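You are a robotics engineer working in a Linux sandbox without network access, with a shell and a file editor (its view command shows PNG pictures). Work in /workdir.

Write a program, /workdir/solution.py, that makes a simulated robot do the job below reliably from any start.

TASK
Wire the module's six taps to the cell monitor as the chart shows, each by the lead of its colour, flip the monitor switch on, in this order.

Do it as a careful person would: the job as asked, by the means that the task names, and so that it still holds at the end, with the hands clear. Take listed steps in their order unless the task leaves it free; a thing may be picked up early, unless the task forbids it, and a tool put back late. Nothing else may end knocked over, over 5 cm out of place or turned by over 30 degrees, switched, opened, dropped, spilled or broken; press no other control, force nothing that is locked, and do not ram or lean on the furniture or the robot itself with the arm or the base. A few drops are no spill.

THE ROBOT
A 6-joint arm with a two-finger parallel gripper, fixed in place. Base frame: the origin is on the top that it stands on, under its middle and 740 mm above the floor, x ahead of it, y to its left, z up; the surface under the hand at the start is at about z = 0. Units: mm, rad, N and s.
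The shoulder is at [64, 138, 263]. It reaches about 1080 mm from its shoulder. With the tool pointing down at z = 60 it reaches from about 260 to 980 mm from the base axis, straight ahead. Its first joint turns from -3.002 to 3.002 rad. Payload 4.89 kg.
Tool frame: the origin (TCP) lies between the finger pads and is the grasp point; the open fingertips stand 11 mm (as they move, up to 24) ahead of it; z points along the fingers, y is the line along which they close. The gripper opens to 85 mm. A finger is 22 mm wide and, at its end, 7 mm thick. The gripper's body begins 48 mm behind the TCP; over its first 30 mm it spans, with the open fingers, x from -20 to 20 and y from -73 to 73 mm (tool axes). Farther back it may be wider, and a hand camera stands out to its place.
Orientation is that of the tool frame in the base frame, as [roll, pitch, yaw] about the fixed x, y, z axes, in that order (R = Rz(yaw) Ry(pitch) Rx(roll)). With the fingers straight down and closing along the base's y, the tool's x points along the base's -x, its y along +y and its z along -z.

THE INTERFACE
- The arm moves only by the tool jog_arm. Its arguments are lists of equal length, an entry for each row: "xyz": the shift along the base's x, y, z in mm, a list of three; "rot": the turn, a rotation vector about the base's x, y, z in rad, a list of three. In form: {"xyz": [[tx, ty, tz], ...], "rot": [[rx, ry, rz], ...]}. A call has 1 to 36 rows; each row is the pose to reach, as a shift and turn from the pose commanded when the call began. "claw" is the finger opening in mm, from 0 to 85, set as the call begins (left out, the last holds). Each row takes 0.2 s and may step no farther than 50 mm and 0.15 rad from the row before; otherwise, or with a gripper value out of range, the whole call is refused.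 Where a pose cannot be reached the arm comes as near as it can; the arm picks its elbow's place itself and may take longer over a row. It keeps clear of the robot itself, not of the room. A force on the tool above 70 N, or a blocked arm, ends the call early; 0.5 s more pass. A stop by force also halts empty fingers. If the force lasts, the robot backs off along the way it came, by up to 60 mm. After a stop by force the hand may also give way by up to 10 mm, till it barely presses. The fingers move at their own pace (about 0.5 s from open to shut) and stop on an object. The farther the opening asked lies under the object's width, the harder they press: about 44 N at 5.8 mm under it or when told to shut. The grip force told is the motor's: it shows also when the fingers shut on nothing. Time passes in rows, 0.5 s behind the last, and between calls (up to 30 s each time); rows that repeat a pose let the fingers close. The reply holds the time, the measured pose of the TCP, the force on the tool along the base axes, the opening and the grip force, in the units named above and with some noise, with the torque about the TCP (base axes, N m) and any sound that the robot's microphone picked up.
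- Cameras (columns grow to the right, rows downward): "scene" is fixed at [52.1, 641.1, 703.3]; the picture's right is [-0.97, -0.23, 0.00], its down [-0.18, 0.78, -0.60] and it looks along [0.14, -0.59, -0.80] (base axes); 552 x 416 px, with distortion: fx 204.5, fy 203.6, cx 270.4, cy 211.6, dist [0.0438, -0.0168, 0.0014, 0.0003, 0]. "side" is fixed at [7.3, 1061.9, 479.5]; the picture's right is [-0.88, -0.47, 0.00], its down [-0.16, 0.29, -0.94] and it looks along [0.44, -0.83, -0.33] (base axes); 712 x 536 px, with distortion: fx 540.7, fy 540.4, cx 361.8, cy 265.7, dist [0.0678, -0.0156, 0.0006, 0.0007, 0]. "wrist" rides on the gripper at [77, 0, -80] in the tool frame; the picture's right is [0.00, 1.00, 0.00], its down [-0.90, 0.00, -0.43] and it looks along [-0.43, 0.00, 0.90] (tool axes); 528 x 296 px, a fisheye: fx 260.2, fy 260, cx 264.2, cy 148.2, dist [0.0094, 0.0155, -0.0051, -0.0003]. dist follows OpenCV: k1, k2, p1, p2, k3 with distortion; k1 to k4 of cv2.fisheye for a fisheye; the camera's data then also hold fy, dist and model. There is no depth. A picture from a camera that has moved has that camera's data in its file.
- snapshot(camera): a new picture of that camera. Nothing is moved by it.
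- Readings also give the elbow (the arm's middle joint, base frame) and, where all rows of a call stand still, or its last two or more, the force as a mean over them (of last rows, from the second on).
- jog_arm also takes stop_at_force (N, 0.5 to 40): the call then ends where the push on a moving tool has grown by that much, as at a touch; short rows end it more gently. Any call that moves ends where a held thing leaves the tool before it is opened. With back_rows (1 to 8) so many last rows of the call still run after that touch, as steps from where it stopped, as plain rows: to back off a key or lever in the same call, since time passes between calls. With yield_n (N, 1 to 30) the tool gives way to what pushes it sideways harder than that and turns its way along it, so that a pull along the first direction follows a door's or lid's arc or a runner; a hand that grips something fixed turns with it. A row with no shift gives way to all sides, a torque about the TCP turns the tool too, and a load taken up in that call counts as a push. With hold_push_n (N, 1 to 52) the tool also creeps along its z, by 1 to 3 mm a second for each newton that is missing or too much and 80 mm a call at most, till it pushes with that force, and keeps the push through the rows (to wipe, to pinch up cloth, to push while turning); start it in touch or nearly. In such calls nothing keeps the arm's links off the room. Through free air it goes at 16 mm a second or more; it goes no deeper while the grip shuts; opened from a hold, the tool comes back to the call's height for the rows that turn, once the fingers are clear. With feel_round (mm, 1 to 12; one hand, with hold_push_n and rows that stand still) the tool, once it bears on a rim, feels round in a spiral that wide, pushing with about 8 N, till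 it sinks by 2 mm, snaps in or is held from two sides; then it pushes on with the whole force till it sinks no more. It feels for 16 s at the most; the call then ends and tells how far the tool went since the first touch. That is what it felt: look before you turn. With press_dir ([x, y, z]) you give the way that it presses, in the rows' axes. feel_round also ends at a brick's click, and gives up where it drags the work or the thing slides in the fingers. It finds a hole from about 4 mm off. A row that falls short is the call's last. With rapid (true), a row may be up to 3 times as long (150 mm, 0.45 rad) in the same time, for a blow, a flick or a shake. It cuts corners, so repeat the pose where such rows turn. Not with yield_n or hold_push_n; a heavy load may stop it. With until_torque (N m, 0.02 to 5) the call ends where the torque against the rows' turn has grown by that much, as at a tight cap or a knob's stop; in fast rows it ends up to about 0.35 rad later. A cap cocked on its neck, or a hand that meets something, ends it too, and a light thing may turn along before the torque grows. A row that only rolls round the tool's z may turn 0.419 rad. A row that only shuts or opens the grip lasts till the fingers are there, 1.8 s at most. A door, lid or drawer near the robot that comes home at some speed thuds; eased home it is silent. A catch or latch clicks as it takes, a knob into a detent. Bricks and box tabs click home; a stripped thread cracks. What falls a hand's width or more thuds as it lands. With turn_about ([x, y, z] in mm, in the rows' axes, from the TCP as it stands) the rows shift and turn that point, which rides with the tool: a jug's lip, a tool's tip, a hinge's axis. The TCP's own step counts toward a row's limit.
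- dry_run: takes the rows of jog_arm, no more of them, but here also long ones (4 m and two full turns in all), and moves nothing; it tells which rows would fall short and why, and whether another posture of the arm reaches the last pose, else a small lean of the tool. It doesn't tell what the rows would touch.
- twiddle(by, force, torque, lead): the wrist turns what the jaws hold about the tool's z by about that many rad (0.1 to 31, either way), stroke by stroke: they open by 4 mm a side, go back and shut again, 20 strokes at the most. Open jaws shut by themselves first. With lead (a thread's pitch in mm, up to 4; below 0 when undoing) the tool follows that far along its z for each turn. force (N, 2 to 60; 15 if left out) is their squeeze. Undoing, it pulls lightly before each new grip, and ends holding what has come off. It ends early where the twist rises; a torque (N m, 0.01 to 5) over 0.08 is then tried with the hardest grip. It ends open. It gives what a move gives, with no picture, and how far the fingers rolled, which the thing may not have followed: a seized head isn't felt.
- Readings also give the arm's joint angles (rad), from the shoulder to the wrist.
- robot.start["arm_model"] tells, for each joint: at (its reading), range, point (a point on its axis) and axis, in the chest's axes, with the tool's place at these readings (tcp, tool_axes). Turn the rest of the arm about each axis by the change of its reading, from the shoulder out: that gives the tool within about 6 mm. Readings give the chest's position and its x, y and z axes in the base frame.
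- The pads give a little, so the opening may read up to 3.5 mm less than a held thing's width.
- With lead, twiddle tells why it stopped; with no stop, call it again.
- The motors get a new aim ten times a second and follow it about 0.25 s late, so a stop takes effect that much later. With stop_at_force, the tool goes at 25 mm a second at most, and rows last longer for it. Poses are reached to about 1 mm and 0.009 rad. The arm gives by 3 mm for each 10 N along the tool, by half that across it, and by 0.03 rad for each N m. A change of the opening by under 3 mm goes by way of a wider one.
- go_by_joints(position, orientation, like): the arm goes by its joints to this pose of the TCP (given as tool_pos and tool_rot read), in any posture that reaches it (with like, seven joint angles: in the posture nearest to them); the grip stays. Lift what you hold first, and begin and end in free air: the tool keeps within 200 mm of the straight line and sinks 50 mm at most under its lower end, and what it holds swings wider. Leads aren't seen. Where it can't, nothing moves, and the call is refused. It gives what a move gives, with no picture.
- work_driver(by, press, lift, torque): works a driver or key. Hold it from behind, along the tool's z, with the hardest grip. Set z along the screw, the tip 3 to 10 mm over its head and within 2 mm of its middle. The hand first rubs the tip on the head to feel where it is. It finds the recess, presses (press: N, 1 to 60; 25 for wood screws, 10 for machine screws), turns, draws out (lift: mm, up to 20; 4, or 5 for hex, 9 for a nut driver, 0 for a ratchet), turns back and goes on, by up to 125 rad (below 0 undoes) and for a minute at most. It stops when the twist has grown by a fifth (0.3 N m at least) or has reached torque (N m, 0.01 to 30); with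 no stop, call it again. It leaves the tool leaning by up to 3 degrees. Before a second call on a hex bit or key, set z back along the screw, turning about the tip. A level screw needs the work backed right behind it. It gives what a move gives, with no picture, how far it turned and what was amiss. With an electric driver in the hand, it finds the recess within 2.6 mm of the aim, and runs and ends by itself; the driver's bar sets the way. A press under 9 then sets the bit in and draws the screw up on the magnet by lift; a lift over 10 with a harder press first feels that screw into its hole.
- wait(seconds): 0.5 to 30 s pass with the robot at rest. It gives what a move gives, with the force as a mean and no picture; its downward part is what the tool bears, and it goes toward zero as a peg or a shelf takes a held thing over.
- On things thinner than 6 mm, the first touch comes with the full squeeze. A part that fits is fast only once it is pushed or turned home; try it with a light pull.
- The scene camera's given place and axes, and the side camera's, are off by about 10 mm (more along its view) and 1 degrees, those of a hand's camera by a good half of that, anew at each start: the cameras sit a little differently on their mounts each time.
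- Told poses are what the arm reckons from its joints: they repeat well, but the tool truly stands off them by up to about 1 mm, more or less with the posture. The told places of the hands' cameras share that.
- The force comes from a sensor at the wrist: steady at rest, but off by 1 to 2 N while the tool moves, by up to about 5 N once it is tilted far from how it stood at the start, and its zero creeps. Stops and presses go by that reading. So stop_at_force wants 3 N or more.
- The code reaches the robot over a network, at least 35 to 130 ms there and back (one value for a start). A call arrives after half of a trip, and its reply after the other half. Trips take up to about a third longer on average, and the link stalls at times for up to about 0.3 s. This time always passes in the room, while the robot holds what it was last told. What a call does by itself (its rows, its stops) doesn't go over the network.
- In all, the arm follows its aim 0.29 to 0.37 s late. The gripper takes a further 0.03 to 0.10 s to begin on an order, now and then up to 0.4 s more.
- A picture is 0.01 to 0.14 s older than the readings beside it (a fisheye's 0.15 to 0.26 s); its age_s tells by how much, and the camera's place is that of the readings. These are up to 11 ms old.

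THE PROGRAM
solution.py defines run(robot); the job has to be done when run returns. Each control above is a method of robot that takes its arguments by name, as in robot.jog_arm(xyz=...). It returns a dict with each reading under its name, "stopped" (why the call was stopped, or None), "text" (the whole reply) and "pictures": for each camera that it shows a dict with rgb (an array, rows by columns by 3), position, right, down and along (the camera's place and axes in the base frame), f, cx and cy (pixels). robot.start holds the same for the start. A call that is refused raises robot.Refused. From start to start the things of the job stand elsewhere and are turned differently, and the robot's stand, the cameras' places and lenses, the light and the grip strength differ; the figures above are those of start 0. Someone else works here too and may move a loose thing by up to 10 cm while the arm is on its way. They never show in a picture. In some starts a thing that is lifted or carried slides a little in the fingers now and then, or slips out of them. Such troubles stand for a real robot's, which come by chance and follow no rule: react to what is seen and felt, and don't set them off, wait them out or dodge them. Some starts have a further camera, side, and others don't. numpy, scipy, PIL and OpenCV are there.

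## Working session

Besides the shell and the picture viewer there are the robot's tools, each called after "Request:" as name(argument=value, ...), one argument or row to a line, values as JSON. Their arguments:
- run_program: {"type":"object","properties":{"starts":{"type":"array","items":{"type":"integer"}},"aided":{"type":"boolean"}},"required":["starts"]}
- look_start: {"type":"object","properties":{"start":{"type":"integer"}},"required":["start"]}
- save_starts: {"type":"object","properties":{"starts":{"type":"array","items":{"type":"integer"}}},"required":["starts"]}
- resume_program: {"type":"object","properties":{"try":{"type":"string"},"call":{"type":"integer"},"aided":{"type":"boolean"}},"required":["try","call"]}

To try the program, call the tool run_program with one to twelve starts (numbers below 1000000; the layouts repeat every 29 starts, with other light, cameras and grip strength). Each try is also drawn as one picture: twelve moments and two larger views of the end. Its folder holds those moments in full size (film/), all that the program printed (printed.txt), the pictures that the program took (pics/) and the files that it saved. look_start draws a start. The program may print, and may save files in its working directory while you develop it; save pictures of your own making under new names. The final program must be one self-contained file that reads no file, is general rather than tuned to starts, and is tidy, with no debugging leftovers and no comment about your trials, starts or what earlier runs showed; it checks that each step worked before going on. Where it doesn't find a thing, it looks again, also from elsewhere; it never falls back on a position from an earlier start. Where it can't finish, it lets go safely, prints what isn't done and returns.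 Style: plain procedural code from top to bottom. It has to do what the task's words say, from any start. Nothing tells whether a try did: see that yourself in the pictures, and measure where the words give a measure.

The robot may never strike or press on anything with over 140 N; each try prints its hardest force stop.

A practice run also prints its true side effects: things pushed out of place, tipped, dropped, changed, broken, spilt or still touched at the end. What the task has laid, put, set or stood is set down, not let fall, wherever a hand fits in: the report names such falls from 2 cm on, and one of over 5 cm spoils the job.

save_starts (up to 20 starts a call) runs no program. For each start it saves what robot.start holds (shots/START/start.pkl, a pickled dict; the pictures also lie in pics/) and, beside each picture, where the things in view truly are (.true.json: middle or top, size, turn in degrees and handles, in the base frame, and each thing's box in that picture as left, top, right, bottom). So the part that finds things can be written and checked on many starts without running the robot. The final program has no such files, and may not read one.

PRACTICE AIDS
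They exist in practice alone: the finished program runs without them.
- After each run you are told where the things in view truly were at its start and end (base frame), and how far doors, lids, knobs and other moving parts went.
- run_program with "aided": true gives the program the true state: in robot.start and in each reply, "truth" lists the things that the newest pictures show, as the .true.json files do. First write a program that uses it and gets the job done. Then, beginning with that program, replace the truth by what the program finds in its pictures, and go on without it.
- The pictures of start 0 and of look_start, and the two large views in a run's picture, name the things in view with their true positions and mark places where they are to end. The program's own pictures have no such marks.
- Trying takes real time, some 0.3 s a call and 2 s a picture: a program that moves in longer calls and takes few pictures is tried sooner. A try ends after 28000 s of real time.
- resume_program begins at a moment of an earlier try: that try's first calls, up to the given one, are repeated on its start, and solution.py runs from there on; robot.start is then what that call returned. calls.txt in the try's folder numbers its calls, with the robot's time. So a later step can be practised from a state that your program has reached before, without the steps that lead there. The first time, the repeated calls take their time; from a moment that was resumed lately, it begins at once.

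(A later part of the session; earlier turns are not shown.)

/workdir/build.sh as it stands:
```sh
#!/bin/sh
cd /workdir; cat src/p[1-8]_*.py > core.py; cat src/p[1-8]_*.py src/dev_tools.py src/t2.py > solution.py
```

```bash
cd /workdir; cat src/p3_see.py src/p4_fixture.py src/p5_plugs.py
```

```text
# ---------------------------------------------------------------- pictures

def snapshot(job):
    return job.robot.snapshot(camera="wrist")["pictures"]["wrist"]


def camera(picture, mount):
    """The camera's place and axes, corrected by the shift and turn of its mount."""
    frame = np.array([picture["right"], picture["down"], picture["along"]]).T
    return picture["position"] + frame @ mount[:3], frame @ Rotation.from_rotvec(mount[3:]).as_matrix()


def project(picture, mount, points):
    """Pixels of these points; those behind the camera come to lie far outside the picture."""
    position, frame = camera(picture, mount)
    x, y, z = np.moveaxis((points - position) @ frame, -1, 0)
    k, r = picture.get("dist", np.zeros(5)), np.hypot(x, y) + 1e-9
    angle = np.arctan2(r, z)
    if picture.get("model") == "fisheye":
        scale = angle * np.polyval([k[3], k[2], k[1], k[0], 1], angle ** 2) / r
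        u, v = x * scale, y * scale
    else:
        x, y = x / np.maximum(z, 1), y / np.maximum(z, 1)
        square = x * x + y * y
        scale = np.polyval([k[4], k[1], k[0], 1], square)
        u = x * scale + 2 * k[2] * x * y + k[3] * (square + 2 * x * x)
        v = y * scale + k[2] * (square + 2 * y * y) + 2 * k[3] * x * y
    pixels = np.stack([picture["cx"] + picture["f"] * u, picture["cy"] + picture.get("fy", picture["f"]) * v], -1)
    return np.where(angle[..., None] < 1.1, pixels, -1e4)


def sample(image, pixels, border=np.nan):
    """An image's values at a two-dimensional array of pixels."""
    pixels = pixels.astype(np.float32)
    return cv2.remap(image.astype(np.float32), pixels[..., 0], pixels[..., 1], cv2.INTER_LINEAR,
                     borderValue=(border,) * 3)


def hidden(job, eye, points):
    """Which points lie behind or inside the things on the bench or the robot's stand."""
    result = np.zeros(np.broadcast_shapes(np.shape(eye), points.shape)[:-1], bool)
    for middle, frame, half in obstacles(job) + [solid(STAND)]:
        start, way = (eye - middle) @ frame, (points - eye) @ frame + 1e-9
        near, far = (-start - np.sign(way) * half) / way, (-start + np.sign(way) * half) / way
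        result |= (near.max(-1) < np.minimum(far.min(-1), 1)) & (far.min(-1) > 0)
    return result


def go_to_view(job, target, yaw, distance, tries=4):
    """Bring the hand's camera over the target, heading as near to this yaw as the arm allows."""
    turn, pitch, roll, farther = grid(np.radians(np.arange(-180, 181, 15)), np.radians([0, -15, 15, -30, 30]),
                                      np.radians([0, -12, 12, -25, 25]), [0, 50, 110])
    sight = CAMERA + (distance + farther)[:, None] * [-0.17, 0.0, 0.985]
    poses = poses_with(target, sight, yaw + turn, pitch, roll)
    cost = 0.5 * abs(turn) + 3 * abs(pitch) + 3 * abs(roll) + farther / 100
    good = (slack(job, poses) > 5) & (poses[:, 2] > 75)
    good &= ~hidden(job, poses[:, :3] + axes(poses) @ CAMERA, target + [0, 0, 6])
    poses, cost = poses[good], cost[good]
    poses = poses[np.argsort(cost)]
    poses = poses[clearance(poses, hand_parts(job.opening), obstacles(job)) > 15]
    return any(travel(job, pose) for pose in poses[:3 * tries:3])


# ---------------------------------------------------------------- finding the sockets

def painted(x, y, ground, patches):
    """A pattern on a 4 mm grid over these spans, with x along its rows."""
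    xs, ys = np.meshgrid(np.arange(*x), np.arange(*y), indexing="ij")
    image = np.full(xs.shape + (3,), ground, np.float32)
    for x0, x1, y0, y1, colour in patches:
        image[(xs >= x0) & (xs < x1) & (ys >= y0) & (ys < y1)] = colour
    return cv2.GaussianBlur(cv2.resize(image, None, fx=0.25, fy=0.25, interpolation=cv2.INTER_AREA), (0, 0), 0.8)


def find_tops(picture):
    """Match the tops of the monitor and the module; return the match and the monitor's frame."""
    dark, copper, blue = (30, 30, 35), (225, 140, 85), (105, 145, 205)
    vents = [(105, 155, y - 2.5, y + 2.5, dark) for y in 73 - 12 * np.arange(8)]
    lid = painted((12, 160), (-96, 96), 220, vents + [(25, 56, -70, -40, dark)])
    cells = painted((36, 176), (-72, 72), (110, 115, 135), [
        (40, 60, -65, 65, copper), (153, 173, -65, 65, copper), (90, 122, -65, 65, blue),
        (72, 89, -72, 72, dark), (124, 141, -72, 72, dark)])
    span = np.arange(-898.0, 900.0, 4.0)
    x, y = np.meshgrid(span, span, indexing="ij")
    planes = [sample(picture["rgb"], project(picture, np.zeros(6), np.dstack([x, y, x * 0 + z])), 128)
              for z in (MONITOR_TOP, MODULE_TOP)]
    grain = np.random.default_rng(0).normal(0, 3, planes[0].shape).astype(np.float32)

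    def match(yaw):
        scores = []
        for plane, pattern, corner in zip(planes, (lid, cells), ((12, -96), (36, MODULE_Y - 72))):
            points = place((0, 0, 0, yaw), x[225:] + corner[0], y[225:] + corner[1])
            turned = sample(plane, (points[..., 1::-1] - span[0]) / 4, 128) + grain[225:]
            scores.append(cv2.matchTemplate(turned, pattern, cv2.TM_CCOEFF_NORMED)[:180, :400])
        total = (scores[0] + scores[1]) / 2
        row, column = np.unravel_index(total.argmax(), total.shape)
        return total.max(), np.r_[place((0, 0, 0, yaw), span[225 + row] - 2, span[column] - 2, SOCKET_Z), yaw]

    rough = max(map(match, np.radians(np.arange(-120, 121, 4))), key=lambda found: found[0])
    return max(map(match, rough[1][3] + np.radians(np.arange(-3, 4))), key=lambda found: found[0])


def ring_centre(picture, mount, panel, y, z, radius):
    """The pixel of a socket, from the rim of the disc round it, or None where that isn't plain."""
    angles = np.arange(48) * np.pi / 24
    rays, radii, each = np.c_[np.cos(angles), np.sin(angles)], np.arange(-4, 4, 0.25) + radius, np.arange(48)
    centre = np.array([y, z], float)
    for _ in range(3):
        spots = centre + rays[:, None] * radii[:, None]
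        values = sample(picture["rgb"], project(picture, mount, place(panel, 0.0, spots[..., 0], spots[..., 1])))
        contrast = np.median(values[:, :4], (0, 1)) - np.median(values[:, -4:], (0, 1))
        if not np.isfinite(values).all() or np.linalg.norm(contrast) < 15:
            return None
        fall = -np.gradient(cv2.GaussianBlur(values @ contrast, (9, 3), 2.5, borderType=cv2.BORDER_REPLICATE), axis=1)
        peak = fall[:, 1:-1].argmax(1) + 1
        before, at, after = fall[each, peak - 1], fall[each, peak], fall[each, peak + 1]
        rim = radii[peak] + 0.25 * np.clip((before - after) / (2 * (before - 2 * at + after) - 1e-9), -1, 1)
        terms, weight = np.c_[rays, np.ones(48)], np.ones(48)
        for _ in range(5):
            fit = np.linalg.lstsq(terms * weight[:, None], rim * weight, rcond=None)[0]
            miss = rim - terms @ fit
            weight = 1 / (1 + (miss / 0.7) ** 2)
        centre += fit[:2]
    if np.mean(abs(miss) < 1.3) < 0.72 or abs(fit[2] - radius) > 1.5:
        return None
    return project(picture, mount, place(panel, 0.0, *centre))


def find_rings(picture, mount, name, panel, search):
    """Columns and pixels of a panel's sockets, looked for up to 'search' mm from where they should be."""
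    radius = RING_RADIUS[name]
    y, z = np.meshgrid(np.arange(-140.0, 141.0), np.arange(-60.0, 61.0) + panel[2])
    face = sample(picture["rgb"], project(picture, mount, place(panel, 0.0, y, z)), 0)
    distance = np.hypot(*np.mgrid[-16:17, -16:17])
    disc, around = (distance > 3) & (distance < radius - 1), abs(distance - radius - 2.5) < 1.5
    discs = np.linalg.norm(cv2.filter2D(face, -1, disc / disc.sum() - around / around.sum()), axis=2)
    nearby = cv2.dilate(discs, np.ones((9, 7)))
    columns = (140 + SOCKET_Y).astype(int)
    row_score = sum(np.sqrt(nearby[60 - search:61 + search, c - search:c + search + 1]) for c in columns)
    up, along = np.array(np.unravel_index(row_score.argmax(), row_score.shape)) - search
    found = []
    for index, column in enumerate(columns + along):
        window = np.s_[54 + up:67 + up, column - 5:column + 6]
        best = discs[window].argmax()
        pixel = ring_centre(picture, mount, panel, y[window].flat[best], z[window].flat[best], radius)
        if pixel is not None:
            found.append((index, pixel))
    return found if len(found) >= 3 else []


def fit_sockets(job, sightings):
    """Fit the panels and the camera's mount to the sockets seen; return each sighting's miss in pixels."""
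    names = list(job.panels)
    start = np.r_[job.mount, np.concatenate([job.panels[name] for name in names])]
    prior = np.r_[np.zeros(6), start[6:]]
    prior[8::4] = SOCKET_Z
    spread = np.r_[[6.0] * 3, [0.012] * 3, [30.0, 30.0, 0.7, 0.1] * 2]

    def misses(values):
        panels = dict(zip(names, values[6:].reshape(2, 4)))
        return [project(picture, values[:6], place(panels[name], 0.0, SOCKET_Y[columns], panels[name][2])) - pixels
                for picture, name, columns, pixels in sightings]

    fit = least_squares(lambda values: np.r_[np.concatenate(misses(values)).ravel(), 0.3 * (values - prior) / spread],
                        start, loss="soft_l1", f_scale=0.4, x_scale=spread).x
    job.mount, job.panels = fit[:6], dict(zip(names, fit[6:].reshape(2, 4)))
    return [np.median(np.linalg.norm(miss, axis=1)) for miss in misses(fit)]


def measure_sockets(job):
    """Look at both panels from several sides; tell whether their sockets were found and agree."""
    views = [("monitor", 0, 195, 0, 0), ("module", 0, 175, 0, 0), ("module", 40, 140, -35, 0),
             ("module", -20, 150, 20, 18), ("monitor", 60, 175, -30, -18), ("monitor", 0, 150, 0, 0),
             ("monitor", -20, 190, 35, 0)]
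    sightings, misses = [], []
    for name, y, z, turn, roll in views:
        panel = job.panels[name]
        x = np.arange(-30.0, 41.0, 10.0)
        poses = np.c_[place(panel, x, y, z), np.tile([panel[3] + np.radians(turn), 0, np.radians(roll)], (len(x), 1))]
        poses = poses[(slack(job, poses) > 5) & (clearance(poses, hand_parts(job.opening), obstacles(job)) > 8)]
        if not any(travel(job, pose) for pose in poses[:2]):
            continue
        picture = snapshot(job)
        known = any(sighting[1] == name for sighting in sightings)
        rings = find_rings(picture, job.mount, name, panel, 14 if known else 28)
        if len(rings) >= (3 if known else 6):
            sightings.append((picture, name, [ring[0] for ring in rings], np.array([ring[1] for ring in rings])))
            misses = fit_sockets(job, sightings)
    agreeing = [sighting[1] for sighting, miss in zip(sightings, misses) if miss < 0.7]
    return len(agreeing) >= 5 and all(agreeing.count(name) >= 2 for name in job.panels)


def locate_sockets(job):
    """Find the monitor and the module from afar, then from above, then socket by socket."""
    fixed = [find_tops(picture) for name, picture in job.robot.start["pictures"].items() if name != "wrist"]
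    middles = [place(frame, 60.0, 120.0) - SHOULDER for score, frame in fixed if score > 0.6]
    for bearing in [np.arctan2(middle[1], middle[0]) for middle in middles[:1]] + [0.0, -0.8, 0.8, -0.4, 0.4]:
        job.panels, job.mount = {}, np.zeros(6)
        if not travel(job, np.r_[SHOULDER[:2] + 380 * unit(bearing)[:2], 380, bearing, 0, 0]):
            continue
        score, monitor = find_tops(snapshot(job))
        if score > 0.6:
            job.panels = {"monitor": monitor, "module": np.r_[place(monitor, 0.0, MODULE_Y, SOCKET_Z), monitor[3]]}
            if measure_sockets(job):
                return
            move(job, np.r_[job.pose[:2], 230, job.pose[3:]])
    raise Unfinished("the sockets were not found")


# ---------------------------------------------------------------- finding the plugs

def balanced(picture):
    """The picture with the cast of the light taken out, going by the grey bench and mats."""
    grey = np.median(picture["rgb"][:len(picture["rgb"]) // 2], (0, 1)) + 1.0
    return (picture["rgb"] * grey.mean() / grey).astype(np.float32)


def lead_of(image):
    """For each pixel, the number of the lead that has its colour; what is grey counts as black."""
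    hue, saturation, value = np.moveaxis(cv2.cvtColor(image, cv2.COLOR_RGB2HSV), -1, 0)
    hue = (hue + 60) % 360 - 60
    return np.select([(saturation < 0.25) | (saturation * value < 14), abs(hue + 3) < 13,
                      (abs(hue - 22) < 12) & (saturation < 0.65), abs(hue - 22) < 12, abs(hue - 50) < 16,
                      abs(hue - 130) < 40], [0, 2, 1, 3, 4, 5], -1)


def likeness(image, lead):
    """A grey image that is the brighter, the more a pixel is like this lead."""
    hue, _, value = np.moveaxis(cv2.cvtColor(image, cv2.COLOR_RGB2HSV), -1, 0)
    if lead == 0:
        return -np.log(value + 4)
    tint = image @ np.cos(np.radians(HUES[lead] - np.array([0, 120, 240]))) / (image.mean(-1) + 20)
    return tint * np.exp(-(wrap(np.radians(hue - HUES[lead])) / 0.5) ** 4)


def behind_fingers(job, points):
    x, y, z = np.moveaxis((points - job.pose[:3]) @ axes(job.pose) - CAMERA, -1, 0)
    return (-x > 0.6 * z) & ((abs(y) > (job.opening / 2 - 1) / 105 * z) | (-x > 1.2 * z))


def outline_match(slopes, middles, headings, soft):
    """How well an image's slopes point into a plug's outline. Places and slopes are complex numbers."""
    turn = np.exp(1j * headings)[:, None]
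    spots = middles[:, None] + turn * (OUTLINE[:, 0] + BODY / 2)
    slope = sample(slopes, np.dstack([spots.real, spots.imag]), 0) @ [1, 1j]
    inward = (slope / turn / OUTLINE[:, 1]).real / np.hypot(abs(slope), soft)
    parts = inward.reshape(len(middles), -1, 6).mean(2)
    return (parts.mean(1) + parts.min(1)) / 2


def follow_cable(ridges, middle, heading):
    """Places and headings at even steps from a plug's front back along its cable, as far as that shows."""
    places = list(middle + np.exp(1j * heading) * (BODY / 2 - np.arange(0, BODY + CONE + 1, CABLE_STEP)))
    headings, strengths = [heading] * len(places), []
    while len(places) * CABLE_STEP < CABLE_REACH:
        turns = headings[-1] + np.radians(np.arange(-18, 19, 3))
        ahead = places[-1] - np.exp(1j * turns)[:, None] * [4, 8, 12, 16]
        scores = sample(ridges, np.dstack([ahead.real, ahead.imag]), 0).mean(1)
        strengths.append(scores.max())
        if scores.max() < 0.3 * np.median(strengths):
            break
        headings.append(turns[scores.argmax()])
        places.append(places[-1] - CABLE_STEP * np.exp(1j * headings[-1]))
    return np.c_[np.real(places), np.imag(places), np.zeros(len(places)), headings]


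def find_plugs(job, picture, around, span=200):
    """The plugs that a new picture shows near a point and at its height: their lead, frame, cable and match."""
    eye = camera(picture, job.mount)[0]
    x, y = np.meshgrid(*2 * [np.arange(-span, span + 1.0)])
    points = around + np.dstack([x, y, x * 0])
    plane = sample(balanced(picture), project(picture, job.mount, points))
    seen = np.isfinite(plane).all(-1) & (np.linalg.norm(points - eye, axis=2) < 1.7 * (eye[2] - around[2]))
    seen &= ~behind_fingers(job, points) & ~hidden(job, eye, points)
    plane = cv2.GaussianBlur(np.nan_to_num(plane), (5, 5), 0.8)
    seen = cv2.erode(seen.astype(np.uint8), np.ones((5, 5)))
    leads = np.where(seen, lead_of(cv2.blur(plane, (3, 3))), -1)
    rough = np.linalg.norm(np.gradient(np.log(plane + 20), axis=(0, 1)), axis=0).max(-1) > 0.06
    job.grounds = job.grounds[-7:] + [(around[:2] - span, np.where(seen, rough, np.nan))]
    plugs = []
    for lead in range(6):
        like = likeness(plane, lead)
        slopes = np.dstack(np.gradient(like)[::-1]) * seen[..., None]
        ridges = cv2.morphologyEx(cv2.GaussianBlur(like, (0, 0), 1.2), cv2.MORPH_TOPHAT, np.ones((15, 15))) * seen
        inside = cv2.erode((leads == lead).astype(np.uint8), np.ones((4, 4)))
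        inside &= cv2.blur(np.linalg.norm(slopes, axis=2), (15, 15)) > 0.025
        middles = (x + 1j * y + span * (1 + 1j))[::2, ::2][inside[::2, ::2] > 0][:30000]
        if not len(middles):
            continue
        headings = np.radians(np.arange(0, 360, 8))
        scores = np.array([outline_match(slopes, middles, np.full(len(middles), heading), SOFT) for heading in headings])
        while scores.max() > MATCH - 0.2:
            turn, spot = np.unravel_index(scores.argmax(), scores.shape)
            middle, heading = middles[spot], headings[turn]
            for size in (0.8, 0.25):
                right, down, turns = size * np.array(grid(*3 * [np.arange(-3, 4)]))
                best = outline_match(slopes, middle + right + 1j * down, heading + 0.04 * turns, 0.2).argmax()
                middle, heading = middle + right[best] + 1j * down[best], heading + 0.04 * turns[best]
            offsets = (middles - middle) * np.exp(-1j * heading)
            scores[:, (abs(offsets.real + 5) < 25) & (abs(offsets.imag) < 9)] = 0
            match = outline_match(slopes, np.array([middle]), np.array([heading]), SOFT)[0]
            if match > MATCH:
                path = follow_cable(ridges, middle, heading) + np.r_[around - [span, span, 0], 0]
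                overhang = 4.5 * abs((path[0, :3] - eye) @ unit(heading) / (eye[2] - around[2]))
                path[:, :3] -= overhang * unit(heading)
                plugs.append(SimpleNamespace(lead=lead, frame=path[0], path=path, match=match, eye=eye))
    return plugs


def roughness(job, points):
    """1 where the latest pictures show an edge or a cable, 0 where the ground is plain."""
    result = np.full(points.shape[:-1], 0.1)
    for corner, rough in job.grounds:
        values = sample(rough, points[..., :2] - corner)
        result = np.where(np.isfinite(values), values, result)
    return result


def look_for_plugs(job, around):
    """Take a picture, note the loose plugs in it and return them."""
    plugs = find_plugs(job, snapshot(job), np.r_[around[:2], MAT + RADIUS])
    job.loose = plugs + [old for old in job.loose if sum(plug.lead == old.lead for plug in plugs) < 2
                         and all(np.linalg.norm(plug.frame[:2] - old.frame[:2]) > 15 for plug in plugs)]
    return plugs


def seen_again(job, plug, around):
    """Take a picture and return the plug of the same lead that lies nearest to this one, or None."""
    mine = [seen for seen in look_for_plugs(job, around) if seen.lead == plug.lead]
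    return min(mine, key=lambda seen: np.linalg.norm(seen.frame[:2] - plug.frame[:2]), default=None)


def search(job, lead, wanted):
    """Look where the lead was last seen, then all round, till that many of its loose plugs show."""
    monitor = job.panels["monitor"]
    set_wrist(job, False)
    last = [plug.frame[:3] - 15 * unit(plug.frame[3]) for plug in job.loose if plug.lead == lead][:2]
    spots = place(monitor, *np.transpose(SEARCH_SPOTS), MAT + RADIUS)
    if last:
        spots = np.r_[[np.mean(last, 0)], spots[np.argsort(np.linalg.norm(spots - last[0], axis=1))]]
    for spot in spots:
        side = np.sign(local(monitor, spot)[1] - MODULE_Y / 2)
        if not go_to_view(job, spot, monitor[3] - side * np.pi / 3, 250):
            continue
        plugs = [plug for plug in look_for_plugs(job, spot) if plug.lead == lead]
        if 0 < len(plugs) < wanted and go_to_view(job, plugs[0].frame[:3], plugs[0].frame[3], 290):
            plugs = [plug for plug in look_for_plugs(job, plugs[0].frame) if plug.lead == lead]
        if plugs:
            return sorted(plugs, key=lambda plug: -plug.match)[:wanted]
    raise Unfinished(f"a plug of the {COLOURS[lead]} lead was not found")
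```

```bash
cd /workdir; cat src/p6_plan.py src/p7_handle.py src/p8_finish.py
```

```text
# ---------------------------------------------------------------- planning how to hold a plug

def lowest(pitch, roll, opening, tip=TIP):
    """How far the lowest corner of the fingertips lies below the TCP."""
    return (11 * abs(np.sin(pitch)) + tip * np.cos(pitch)) * np.cos(roll) + (opening / 2 + 7) * abs(np.sin(roll))


def grip_point(pitch, roll, opening, radius):
    """The point of the tool on the axis of a lying plug or cable, with the fingertips just off the ground."""
    x = np.clip(22 * np.sin(pitch), -6, 6)
    below = (lowest(pitch, roll, opening) + 0.12 * radius - radius) / np.cos(roll)
    return np.stack([x, x * 0, (below - x * np.sin(pitch)) / np.cos(pitch)], -1)


def along_plug(pitch):
    """The way that a held plug points, in the tool's axes."""
    return np.stack([-np.cos(pitch), pitch * 0, np.sin(pitch)], -1)


def on_lead(plug, depth):
    """The frames of the lead at these distances behind a plug's front."""
    return np.stack([np.interp(depth / CABLE_STEP, np.arange(len(values)), values) for values in plug.path.T], -1)


def seat_poses(job, socket, front, pitch):
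    """For each hold, given by the tool's point at the plug's front: poses with the plug home, and their costs."""
    home = socket_frame(job, socket)
    hold, roll = grid(np.arange(len(pitch)), np.radians(np.arange(-44, 53, 2)))
    poses = poses_with(home[:3], front[hold], home[3], pitch[hold], roll)
    before = shifted(poses, -(PIN + STANDOFF) * unit(home[3]))
    spare = np.min([slack(job, poses), slack(job, before), slack(job, backed(poses, 15)), slack(job, backed(before, 15))], 0)
    gap = clearance(poses, hand_parts(RELEASE), obstacles(job))
    cost = (3 * abs(roll) + np.interp(gap, [-1.5, 0, 2, 5], [20, 9, 3, 0], left=np.inf)
            + np.interp(spare, [-3, 0, 4, 12], [20, 6, 1.5, 0], left=np.inf))
    return poses.reshape(len(pitch), -1, 6), cost.reshape(len(pitch), -1)


def ranked_grasps(job, plug, shun, pitches, depths, costs, skews, half_turns, rise):
    """The clear ways to take up a lead, best first. Each hold has a pitch, a depth behind the front and a cost."""
    hold, skew, roll, half_turns = grid(np.flatnonzero(np.isfinite(costs)), np.radians(skews),
                                        np.radians([0, -4, 4, -8, 8]), half_turns)
    if not len(hold):
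        return []
    pitch, depth, facing = pitches[hold], depths[hold], job.panels["monitor"][3]
    radius, opening = np.where(depth > BODY, CABLE_RADIUS, RADIUS), 20 + 28 * abs(skew)
    spots, point = on_lead(plug, depth), grip_point(pitch, roll, opening, radius)
    turn = wrap(spots[:, 3] - facing) + skew + np.pi * half_turns
    poses = poses_with(spots[:, :3] - np.outer(RADIUS - radius, [0, 0, 1]), point, facing + turn, pitch, roll)
    spare = np.min([slack(job, shifted(poses, [0, 0, -MAT])), slack(job, backed(poses, rise / 2)), slack(job, backed(poses, rise))], 0)
    cost = costs[hold] + abs(turn) + 4 * abs(pitch) + 8 * abs(skew) + 20 * abs(roll) + np.interp(spare, [0, 4, 8], [6, 2, 0])
    cost += 10 * abs(skew * pitch) * (depth <= BODY)
    for pose in shun:
        cost += 8 * ((np.linalg.norm(poses[:, :3] - pose[:3], axis=1) < 8) & (abs(poses[:, 3] - pose[3]) < 0.15))
    bite = 0.88 * radius - (opening / 2 + 7) * abs(np.sin(roll))
    order = np.flatnonzero((spare > 0) & (bite > 0.45 * radius) & ((abs(turn) < 3.6) | (rise < HOVER)))
    order = order[np.argsort(cost[order])][:4000]
    others = [plug_solid(other.frame) for other in job.loose if np.linalg.norm(other.frame[:2] - plug.frame[:2]) > 9]
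    for width in np.unique(opening[order]):
        some = order[opening[order] == width]
        cost[some] += np.interp(clearance(poses[some], hand_parts(width), obstacles(job)), [0, 1, 5], [1e3, 4, 0])
        cost[some] += np.interp(clearance(poses[some], hand_parts(width)[:1], others), [-4, 0, 3], [12, 3, 0])
        x, y = grid(np.arange(-10, 11, 2), np.outer([-1, 1], width / 2 + np.array([1, 3, 5, 7])))
        tips = poses[some, None, :3] + np.c_[x, y, x * 0 + TIP] @ axes(poses[some]).transpose(0, 2, 1)
        cost[some] += 15 * roughness(job, tips).mean(1)
    return [SimpleNamespace(pose=poses[k], point=point[k], depth=depth[k], radius=radius[k], opening=opening[k],
                            cost=cost[k], trouble=cost[k] - costs[hold[k]], sense=-1 if half_turns[k] % 2 else 1,
                            fits=rise == HOVER, rise=rise, flipped=job.flipped)
            for k in order[np.argsort(cost[order])][:24:2] if cost[k] < 500]


def fitting_grasps(job, plug, socket, shun):
    """Ways to take up a plug by which it can go straight into the socket."""
    pitches, depths = grid(np.radians([-30, -20, -10, -4, -2, 0, 3, 7, 12, 18]), [13, 16, 19, 22, 24, 26])
    fronts = grip_point(pitches, 0.0, 20, RADIUS) + depths[:, None] * along_plug(pitches)
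    costs = seat_poses(job, socket, fronts, pitches)[1].min(1)
    costs += np.interp(depths, [13, 16, 22, 24, 26], [0.3, 0, 0.6, 1.2, 3])
    return ranked_grasps(job, plug, shun, pitches, depths, costs, [0, -12, 12, -25, 25], [-2, 0, 2], HOVER)


def fetching_grasps(job, plug, shun):
    """Ways to take up a plug, by its body or by its cable, so as to lay it in a better place."""
    depths = np.r_[10, 16, 22, np.arange(52, CABLE_STEP * len(plug.path) - 15, 15)]
    pitches, depths = grid(np.radians([-45, -35, -25, -12, 0, 12, 25, 35, 45]), depths)
    costs = np.where(depths > BODY, 2 + depths / 25, 0)
    return ranked_grasps(job, plug, shun, pitches, depths, costs, [0, -20, 20, -40, 40], range(-2, 3), 30.0)


def best_posture(job, planner, *details):
    """A planner's grasps for the posture of the wrist that has the best one; flipping counts against it."""
    options = [planner(in_posture(job, flipped), *details) for flipped in (job.flipped, not job.flipped)]
    return min(options, key=lambda grasps: grasps[0].cost + 4 * (grasps[0].flipped != job.flipped) if grasps else np.inf)


def resting_places(job, hold):
    """Poses that lay the held plug on plain ground where it is easy to take up, best first, with its frames."""
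    steps, turns = np.arange(-180.0, 181.0, 15.0), np.radians(np.arange(-150, 151, 15))
    x, y, turn = grid(steps, steps, turns)
    fronts, solids, facing = place(hold.origin, x, y, MAT + RADIUS), obstacles(job), job.panels["monitor"][3]
    heading = facing + wrap(hold.yaw + turn + (hold.sense < 0) * np.pi - facing)
    easy, plain = np.zeros(len(x), bool), in_posture(job, False)
    for pitch in np.radians([0, 15]):
        later = poses_with(fronts, grip_point(pitch, 0.0, 20, RADIUS) + 22 * along_plug(pitch), heading, pitch, 0.0)
        some = np.flatnonzero((np.minimum(slack(plain, later), slack(plain, backed(later, HOVER))) > 2) & ~easy)
        easy[some] = clearance(later[some], hand_parts(20), solids) > 5
    easy = easy.reshape(len(steps), len(steps), len(turns))
    margin = distance_transform_edt(easy, (15, 15, 8)) - distance_transform_edt(~easy, (15, 15, 8))
    cost = (np.hypot(x, y) / 40 + np.maximum(x, 0) / 8 * (not hold.fits) + abs(turn) + abs(heading - facing)
            + np.interp(margin.ravel(), [-300, -8, 8, 45], [150, 20, 10, 0]))
    trail = hold.origin[:3] - fronts + hold.depth * unit(heading)
    cost += max(hold.depth - 60, 0) / 5 * abs(wrap(np.arctan2(trail[:, 1], trail[:, 0]) - heading))
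    near = np.flatnonzero(np.linalg.norm(fronts - hold.anchor, axis=1) < CABLE_REACH)
    pick, roll = grid(near[np.argsort(cost[near])][:4000], np.radians([0, -18, 18, -35, 35]))
    fronts, heading, cost = fronts[pick], heading[pick], cost[pick] + 6 * abs(roll)
    poses = poses_with(fronts, hold.front, hold.yaw + turn[pick], hold.pitch, roll)
    poses[:, 2] = MAT + lowest(hold.pitch, roll, 22)
    order = np.flatnonzero(np.minimum(slack(job, poses), slack(job, backed(poses, 30))) > 2)
    order = order[clearance(poses[order], hand_parts(24) + hold.parts, solids) > 5]
    if not len(order):
        return []
    along, aside = grid(np.arange(-45.0, 16.0, 3.0), np.arange(-18.0, 19.0, 3.0))
    ground = (fronts[order, None] + along[:, None] * unit(heading[order])[:, None]
              + aside[:, None] * unit(heading[order] + np.pi / 2)[:, None])
    order = order[np.argsort(cost[order] + 40 * roughness(job, ground).mean(1))]
    return [(poses[k], np.r_[fronts[k], heading[k]]) for k in order[:30:3]]


# ---------------------------------------------------------------- handling a plug

def settle(job, pose):
    """Take out what the arm misses of this pose."""
    for _ in range(2):
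        miss = pose - measured(job, job.reading)
        if np.linalg.norm(miss * [1, 1, 1, 50, 50, 50]) > 0.4:
            move(job, job.pose + miss, rest=2)


def touch(job, goal, force=4.0):
    """Creep toward the goal till something is met; return the pose reached."""
    return measured(job, move(job, goal, step=2.0, stop_at_force=force))


def holding(job, fits=False):
    """Whether the fingers are shut on a part of a lead; with 'fits', on the body of a plug."""
    return (10.0 if fits else 1.5) < job.reading["finger_gap"] < (13.0 if fits else 15.0)


def first_reached(job, grasps):
    """Bring the open fingers over the first of these grasps that the arm can reach, and return it."""
    for grasp in grasps:
        if set_wrist(job, grasp.flipped) and travel(job, backed(grasp.pose, grasp.rise), then=[grasp.pose]):
            grip(job, grasp.opening)
            return grasp
    return None


def hover_over(job, plug, socket, shun):
    """Bring the open fingers over a plug, following it if it has moved. Returns the plug and the grasp."""
    for _ in range(5):
        grasps = best_posture(job, fitting_grasps, plug, socket, shun)
        if grasps and grasps[0].trouble > 14:
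            fetches = best_posture(job, fetching_grasps, plug, shun)
            grasps = [] if fetches and fetches[0].cost + 8 < grasps[0].trouble else grasps
        grasp = first_reached(job, grasps)
        if grasp is None:
            cable = on_lead(plug, 90.0)
            if go_to_view(job, cable[:3], cable[3] - np.pi / 2, 310):
                plug = seen_again(job, plug, cable) or plug
            return plug, first_reached(job, best_posture(job, fetching_grasps, plug, shun))
        before, plug = plug.frame, seen_again(job, plug, plug.frame)
        if plug is None:
            shun.append(grasp.pose)
            break
        turn = wrap(plug.frame[3] - before[3])
        if np.linalg.norm(plug.frame[:2] - before[:2]) < 5 and abs(turn) < 0.1:
            grasp.pose[3] += turn
            return plug, grasp
    return None, None


def hold_of(job, plug, grasp):
    """Where the plug lies in the tool's axes, the boxes round it, and where the lead's other end is."""
    way = grasp.sense * along_plug(grasp.pose[4])
    points = grasp.point + np.linspace(min(grasp.depth - BODY - CONE, 0), grasp.depth + PIN, 4)[:, None] * way
    parts = [np.c_[np.minimum(a, b) - [0, 4, 4], np.maximum(a, b) + [0, 4, 4]].ravel() for a, b in zip(points, points[1:])]
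    others = [socket_frame(job, socket) for socket in job.seated if socket[1] == plug.lead]
    others += [other.frame for other in job.loose if other.lead == plug.lead] + [plug.frame]
    return SimpleNamespace(front=grasp.point + grasp.depth * way, pitch=grasp.pose[4], yaw=grasp.pose[3], parts=parts,
                           depth=grasp.depth, sense=grasp.sense, fits=grasp.fits, lead=plug.lead, origin=plug.frame,
                           anchor=others[0][:3] - (BODY + CONE) * unit(others[0][3]))


def take_up(job, plug, socket, shun):
    """Grip a lying lead and lift it. Returns how it is held, or None."""
    plug, grasp = hover_over(job, plug, socket, shun)
    if grasp is None:
        return None
    shun.append(grasp.pose)
    sight = on_lead(plug, grasp.depth)[:3] - plug.eye

    def pose_on(ground):
        spot = plug.eye + sight * (ground + grasp.radius - plug.eye[2]) / sight[2]
        return poses_with(spot, grasp.point, *grasp.pose[3:])

    high, low = pose_on(MAT), pose_on(0.0)
    move(job, high + (high - low) * 2, step=20.0)
    tip = TIP - 57 + np.sqrt(57 ** 2 - (grasp.opening / 2 - 5) ** 2)
    for _ in range(2):
        reached = touch(job, high + (low - high) * 1.75)
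        ground = reached[2] - lowest(reached[4], reached[5], grasp.opening, tip)
        PROBE(job, 'ground', None, round(ground, 1))
        if ground < 0.7 or -2 < ground - MAT < 0.7:
            break
    if -2.5 < ground < MAT + 2:
        move(job, pose_on(ground), step=3.0, rest=2)
        settle(job, pose_on(ground))
        grip(job, 0)
        move(job, shifted(job.pose, [0, 0, 8]), backed(shifted(job.pose, [0, 0, 8]), 20), step=12.0)
        if holding(job):
            job.loose = [other for other in job.loose if other is not plug]
            return hold_of(job, plug, grasp)
        touch(job, pose_on(ground))
        grip(job, grasp.opening)
    move(job, backed(job.pose, 30))
    return None


def let_go(job):
    """Lower the hand till it or its load touches, open it and draw it back."""
    touch(job, np.r_[job.pose[:2], lowest(job.pose[4], job.pose[5], 12) - 3, job.pose[3:]])
    move(job, shifted(job.pose, [0, 0, 1]))
    grip(job, 22)
    move(job, backed(job.pose, 30), step=15.0)


def set_down(job, hold):
    """Lay the held plug where it is easy to take up again."""
    for pose, frame in resting_places(job, hold):
        if travel(job, backed(pose, 30), then=[pose], hold=hold):
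            move(job, shifted(pose, [0, 0, 12]), step=15.0)
            job.loose.insert(0, SimpleNamespace(lead=hold.lead, frame=frame))
            break
    let_go(job)


def draw_out(job, hold, seat):
    """Pull the cable nearly straight past the socket, so that its slack comes to lie low and clear of the stand."""
    across = np.sign((seat[:3] - hold.anchor) @ unit(seat[3] + np.pi / 2))
    slant, height, roll = grid(np.radians(np.arange(8, 41, 4)), [95.0, 115.0], np.radians([0, -15, 15, -30, 30]))
    places = hold.anchor + CABLE_REACH * unit(seat[3] + across * (np.pi / 2 + slant))
    poses = np.c_[places[:, :2], height, np.tile(seat[3:5], (len(roll), 1)), roll]
    cable = hold.anchor + np.linspace(0, 1, 40)[:, None, None] * (places - hold.anchor)
    room = np.linalg.norm(cable[..., :2] - cable[..., :2].clip(STAND[0:4:2], STAND[1:4:2]), axis=-1).min(0)
    order = np.argsort(abs(slant - 0.25) + abs(roll) + height / 100)
    order = order[((slack(job, poses) > 4) & (room > 15))[order]]
    for pose in poses[order[:3]]:
        if travel(job, pose, hold=hold):
            return


def work_in(job, seat):
    """Push on a plug whose pin is in the hole, lowering and raising the hand in case the plug is held askew."""
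    ahead = unit(seat[3])
    up = np.cross(ahead, axes(seat)[:, 1])
    first = -1 if (job.pose - seat)[:3] @ up > -1 else 1
    for way, count in ((0, 1), (first, 5), (-first, 7)):
        for _ in range(count):
            if "snap" in job.heard:
                return
            reply = move(job, shifted(job.pose, 2 * way * up), rest=4, hold_push_n=19.0, press_dir=ahead.tolist())
            PROBE(job, 'worked', seat)
            if -way * np.dot(reply["contact_force"], up) > 16:
                break


def plug_in(job, hold, socket):
    """Carry the held plug to its socket and push it home. Tells whether it is in."""
    seats, costs = (values[0] for values in seat_poses(job, socket, hold.front[None], np.array([hold.pitch])))
    ahead = unit(seats[0, 3])
    if any(lead == hold.lead for _, lead in job.seated):
        draw_out(job, hold, seats[0])
        PROBE(job, 'drawn', None, local(job.panels['monitor'], job.pose[:3]), np.degrees(job.pose[5]))
    for seat in seats[np.argsort(costs)[:min(6, np.isfinite(costs).sum())]]:
        before = shifted(seat, -(PIN + STANDOFF) * ahead)
        if not holding(job, True) or travel(job, before, then=[seat], hold=hold):
            break
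    else:
        return False
    if not holding(job, True):
        return False
    settle(job, before)
    PROBE(job, 'before', seat, socket, hold)
    job.heard.discard("snap")
    touch(job, shifted(job.pose, (PIN + STANDOFF + 10) * ahead), 15.0)
    PROBE(job, 'pushed', seat)
    tip = hold.front + PIN * along_plug(hold.pitch)
    for width in (4, 7):
        if "snap" not in job.heard and (measured(job, job.reading) - seat)[:3] @ ahead < -6:
            reply = move(job, job.pose, rest=3, hold_push_n=8.0, feel_round=width, press_dir=ahead.tolist())
            PROBE(job, 'felt', seat)
            move(job, poses_with(job.pose[:3] + axes(job.pose) @ tip, tip, *seat[3:]), step=2.0)
            if "sank" in (reply["stopped"] or ""):
                break
    work_in(job, seat)
    if "snap" in job.heard:
        grip(job, RELEASE)
        move(job, backed(job.pose, 15), step=8.0)
        job.seated.append(socket)
        return True
    move(job, shifted(job.pose, ((before - job.pose)[:3] @ ahead) * ahead), before, step=5.0)
    return False


def wire(job, lead):
    """Put the loose plugs of a lead into their sockets, the plug that lies farther out first."""
    shun = []
    for _ in range(14):
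        free = [(name, lead) for name in job.panels if (name, lead) not in job.seated]
        if not free:
            return
        plug = max(search(job, lead, len(free)), key=lambda plug: local(job.panels["monitor"], plug.frame[:3])[0])
        socket = min(free, key=lambda socket: np.linalg.norm(socket_frame(job, socket)[:2] - plug.frame[:2]))
        hold = take_up(job, plug, socket, shun)
        if hold and hold.fits and plug_in(job, hold, socket):
            continue
        if hold and holding(job):
            set_down(job, hold)
        elif job.opening < 20:
            grip(job, 20)


# ---------------------------------------------------------------- checking the plugs and switching on

def plug_contrast(job, picture, socket):
    """How much more a seated plug's place has of its lead's colour than the ground to either side."""
    x, y = np.meshgrid(np.arange(-BODY - 3.0, -8.0), [-14.0, -12.0, -2.0, 0.0, 2.0, 12.0, 14.0])
    frame = socket_frame(job, socket)
    values = sample(balanced(picture), project(picture, job.mount, place(frame, x, y, frame[2])), 128)
    like = likeness(values, socket[1])
    return np.median(like[2:5]) - max(np.median(like[:2]), np.median(like[5:]))


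def check_plugs(job):
    """Look at both panels, and strike off the plugs that no view shows in their sockets."""
    set_wrist(job, False)
    for name, panel in job.panels.items():
        unseen, views = [socket for socket in job.seated if socket[0] == name], 0
        for turn in (0.0, 0.6, -0.6):
            if unseen and go_to_view(job, place(panel, -45.0, 0.0, SOCKET_Z + 10), panel[3] + turn, 210):
                picture, views = snapshot(job), views + 1
                PROBE(job, 'contrast', None, [round(float(plug_contrast(job, picture, socket)), 2) for socket in unseen])
                unseen = [socket for socket in unseen if plug_contrast(job, picture, socket) < 0.1]
        if views:
            job.seated = [socket for socket in job.seated if socket not in unseen]


def knob_angle(job):
    """Look at the switch from above and return the heading of its white mark in the monitor's frame."""
    monitor = job.panels["monitor"]
    if not go_to_view(job, place(monitor, *KNOB, KNOB_TOP + 1), monitor[3], 170):
        raise Unfinished("the switch could not be looked at")
    picture, angles = snapshot(job), np.radians(np.arange(-60.0, 61.0, 2.0))
    along, aside = grid(np.arange(8.0, 15.0), np.arange(-4.0, 4.5, 1.0))
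    spots = complex(*KNOB) + np.exp(1j * angles)[:, None] * (along + 1j * aside)
    values = sample(picture["rgb"], project(picture, job.mount, place(monitor, spots.real, spots.imag, KNOB_TOP)), 0)
    across = values.mean(-1).reshape(len(angles), -1, 9).mean(1)
    return angles[np.argmax(across[:, 3:6].mean(1) - np.maximum(across[:, :2].mean(1), across[:, 7:].mean(1)))]


def switch_on(job):
    """Turn the switch's bar till it clicks in, and see that its mark points to ON."""
    monitor = job.panels["monitor"]
    for _ in range(4):
        angle = knob_angle(job)
        PROBE(job, 'knob', None, np.degrees(angle))
        if angle < KNOB_ON + 0.2:
            return
        start = np.r_[place(monitor, *KNOB, KNOB_TOP - 12 + TIP), monitor[3] + angle, 0, 0]
        end = np.r_[start[:3], monitor[3] + KNOB_ON - 0.05, 0, 0]
        grip(job, 28)
        if not travel(job, backed(start, 30), then=[start, end]):
            continue
        if touch(job, start)[2] < start[2] + 4:
            grip(job, 8)
            move(job, *np.linspace(start, end, 8)[1:], until_torque=0.3)
            PROBE(job, 'turn', end)
            grip(job, 28)
        move(job, backed(job.pose, 30), step=15.0)
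    raise Unfinished("the switch is not on")
```

```bash
cd /workdir; ./build.sh; python -c "import solution" && echo ok; cp -r src src_029
```

```text
ok
```

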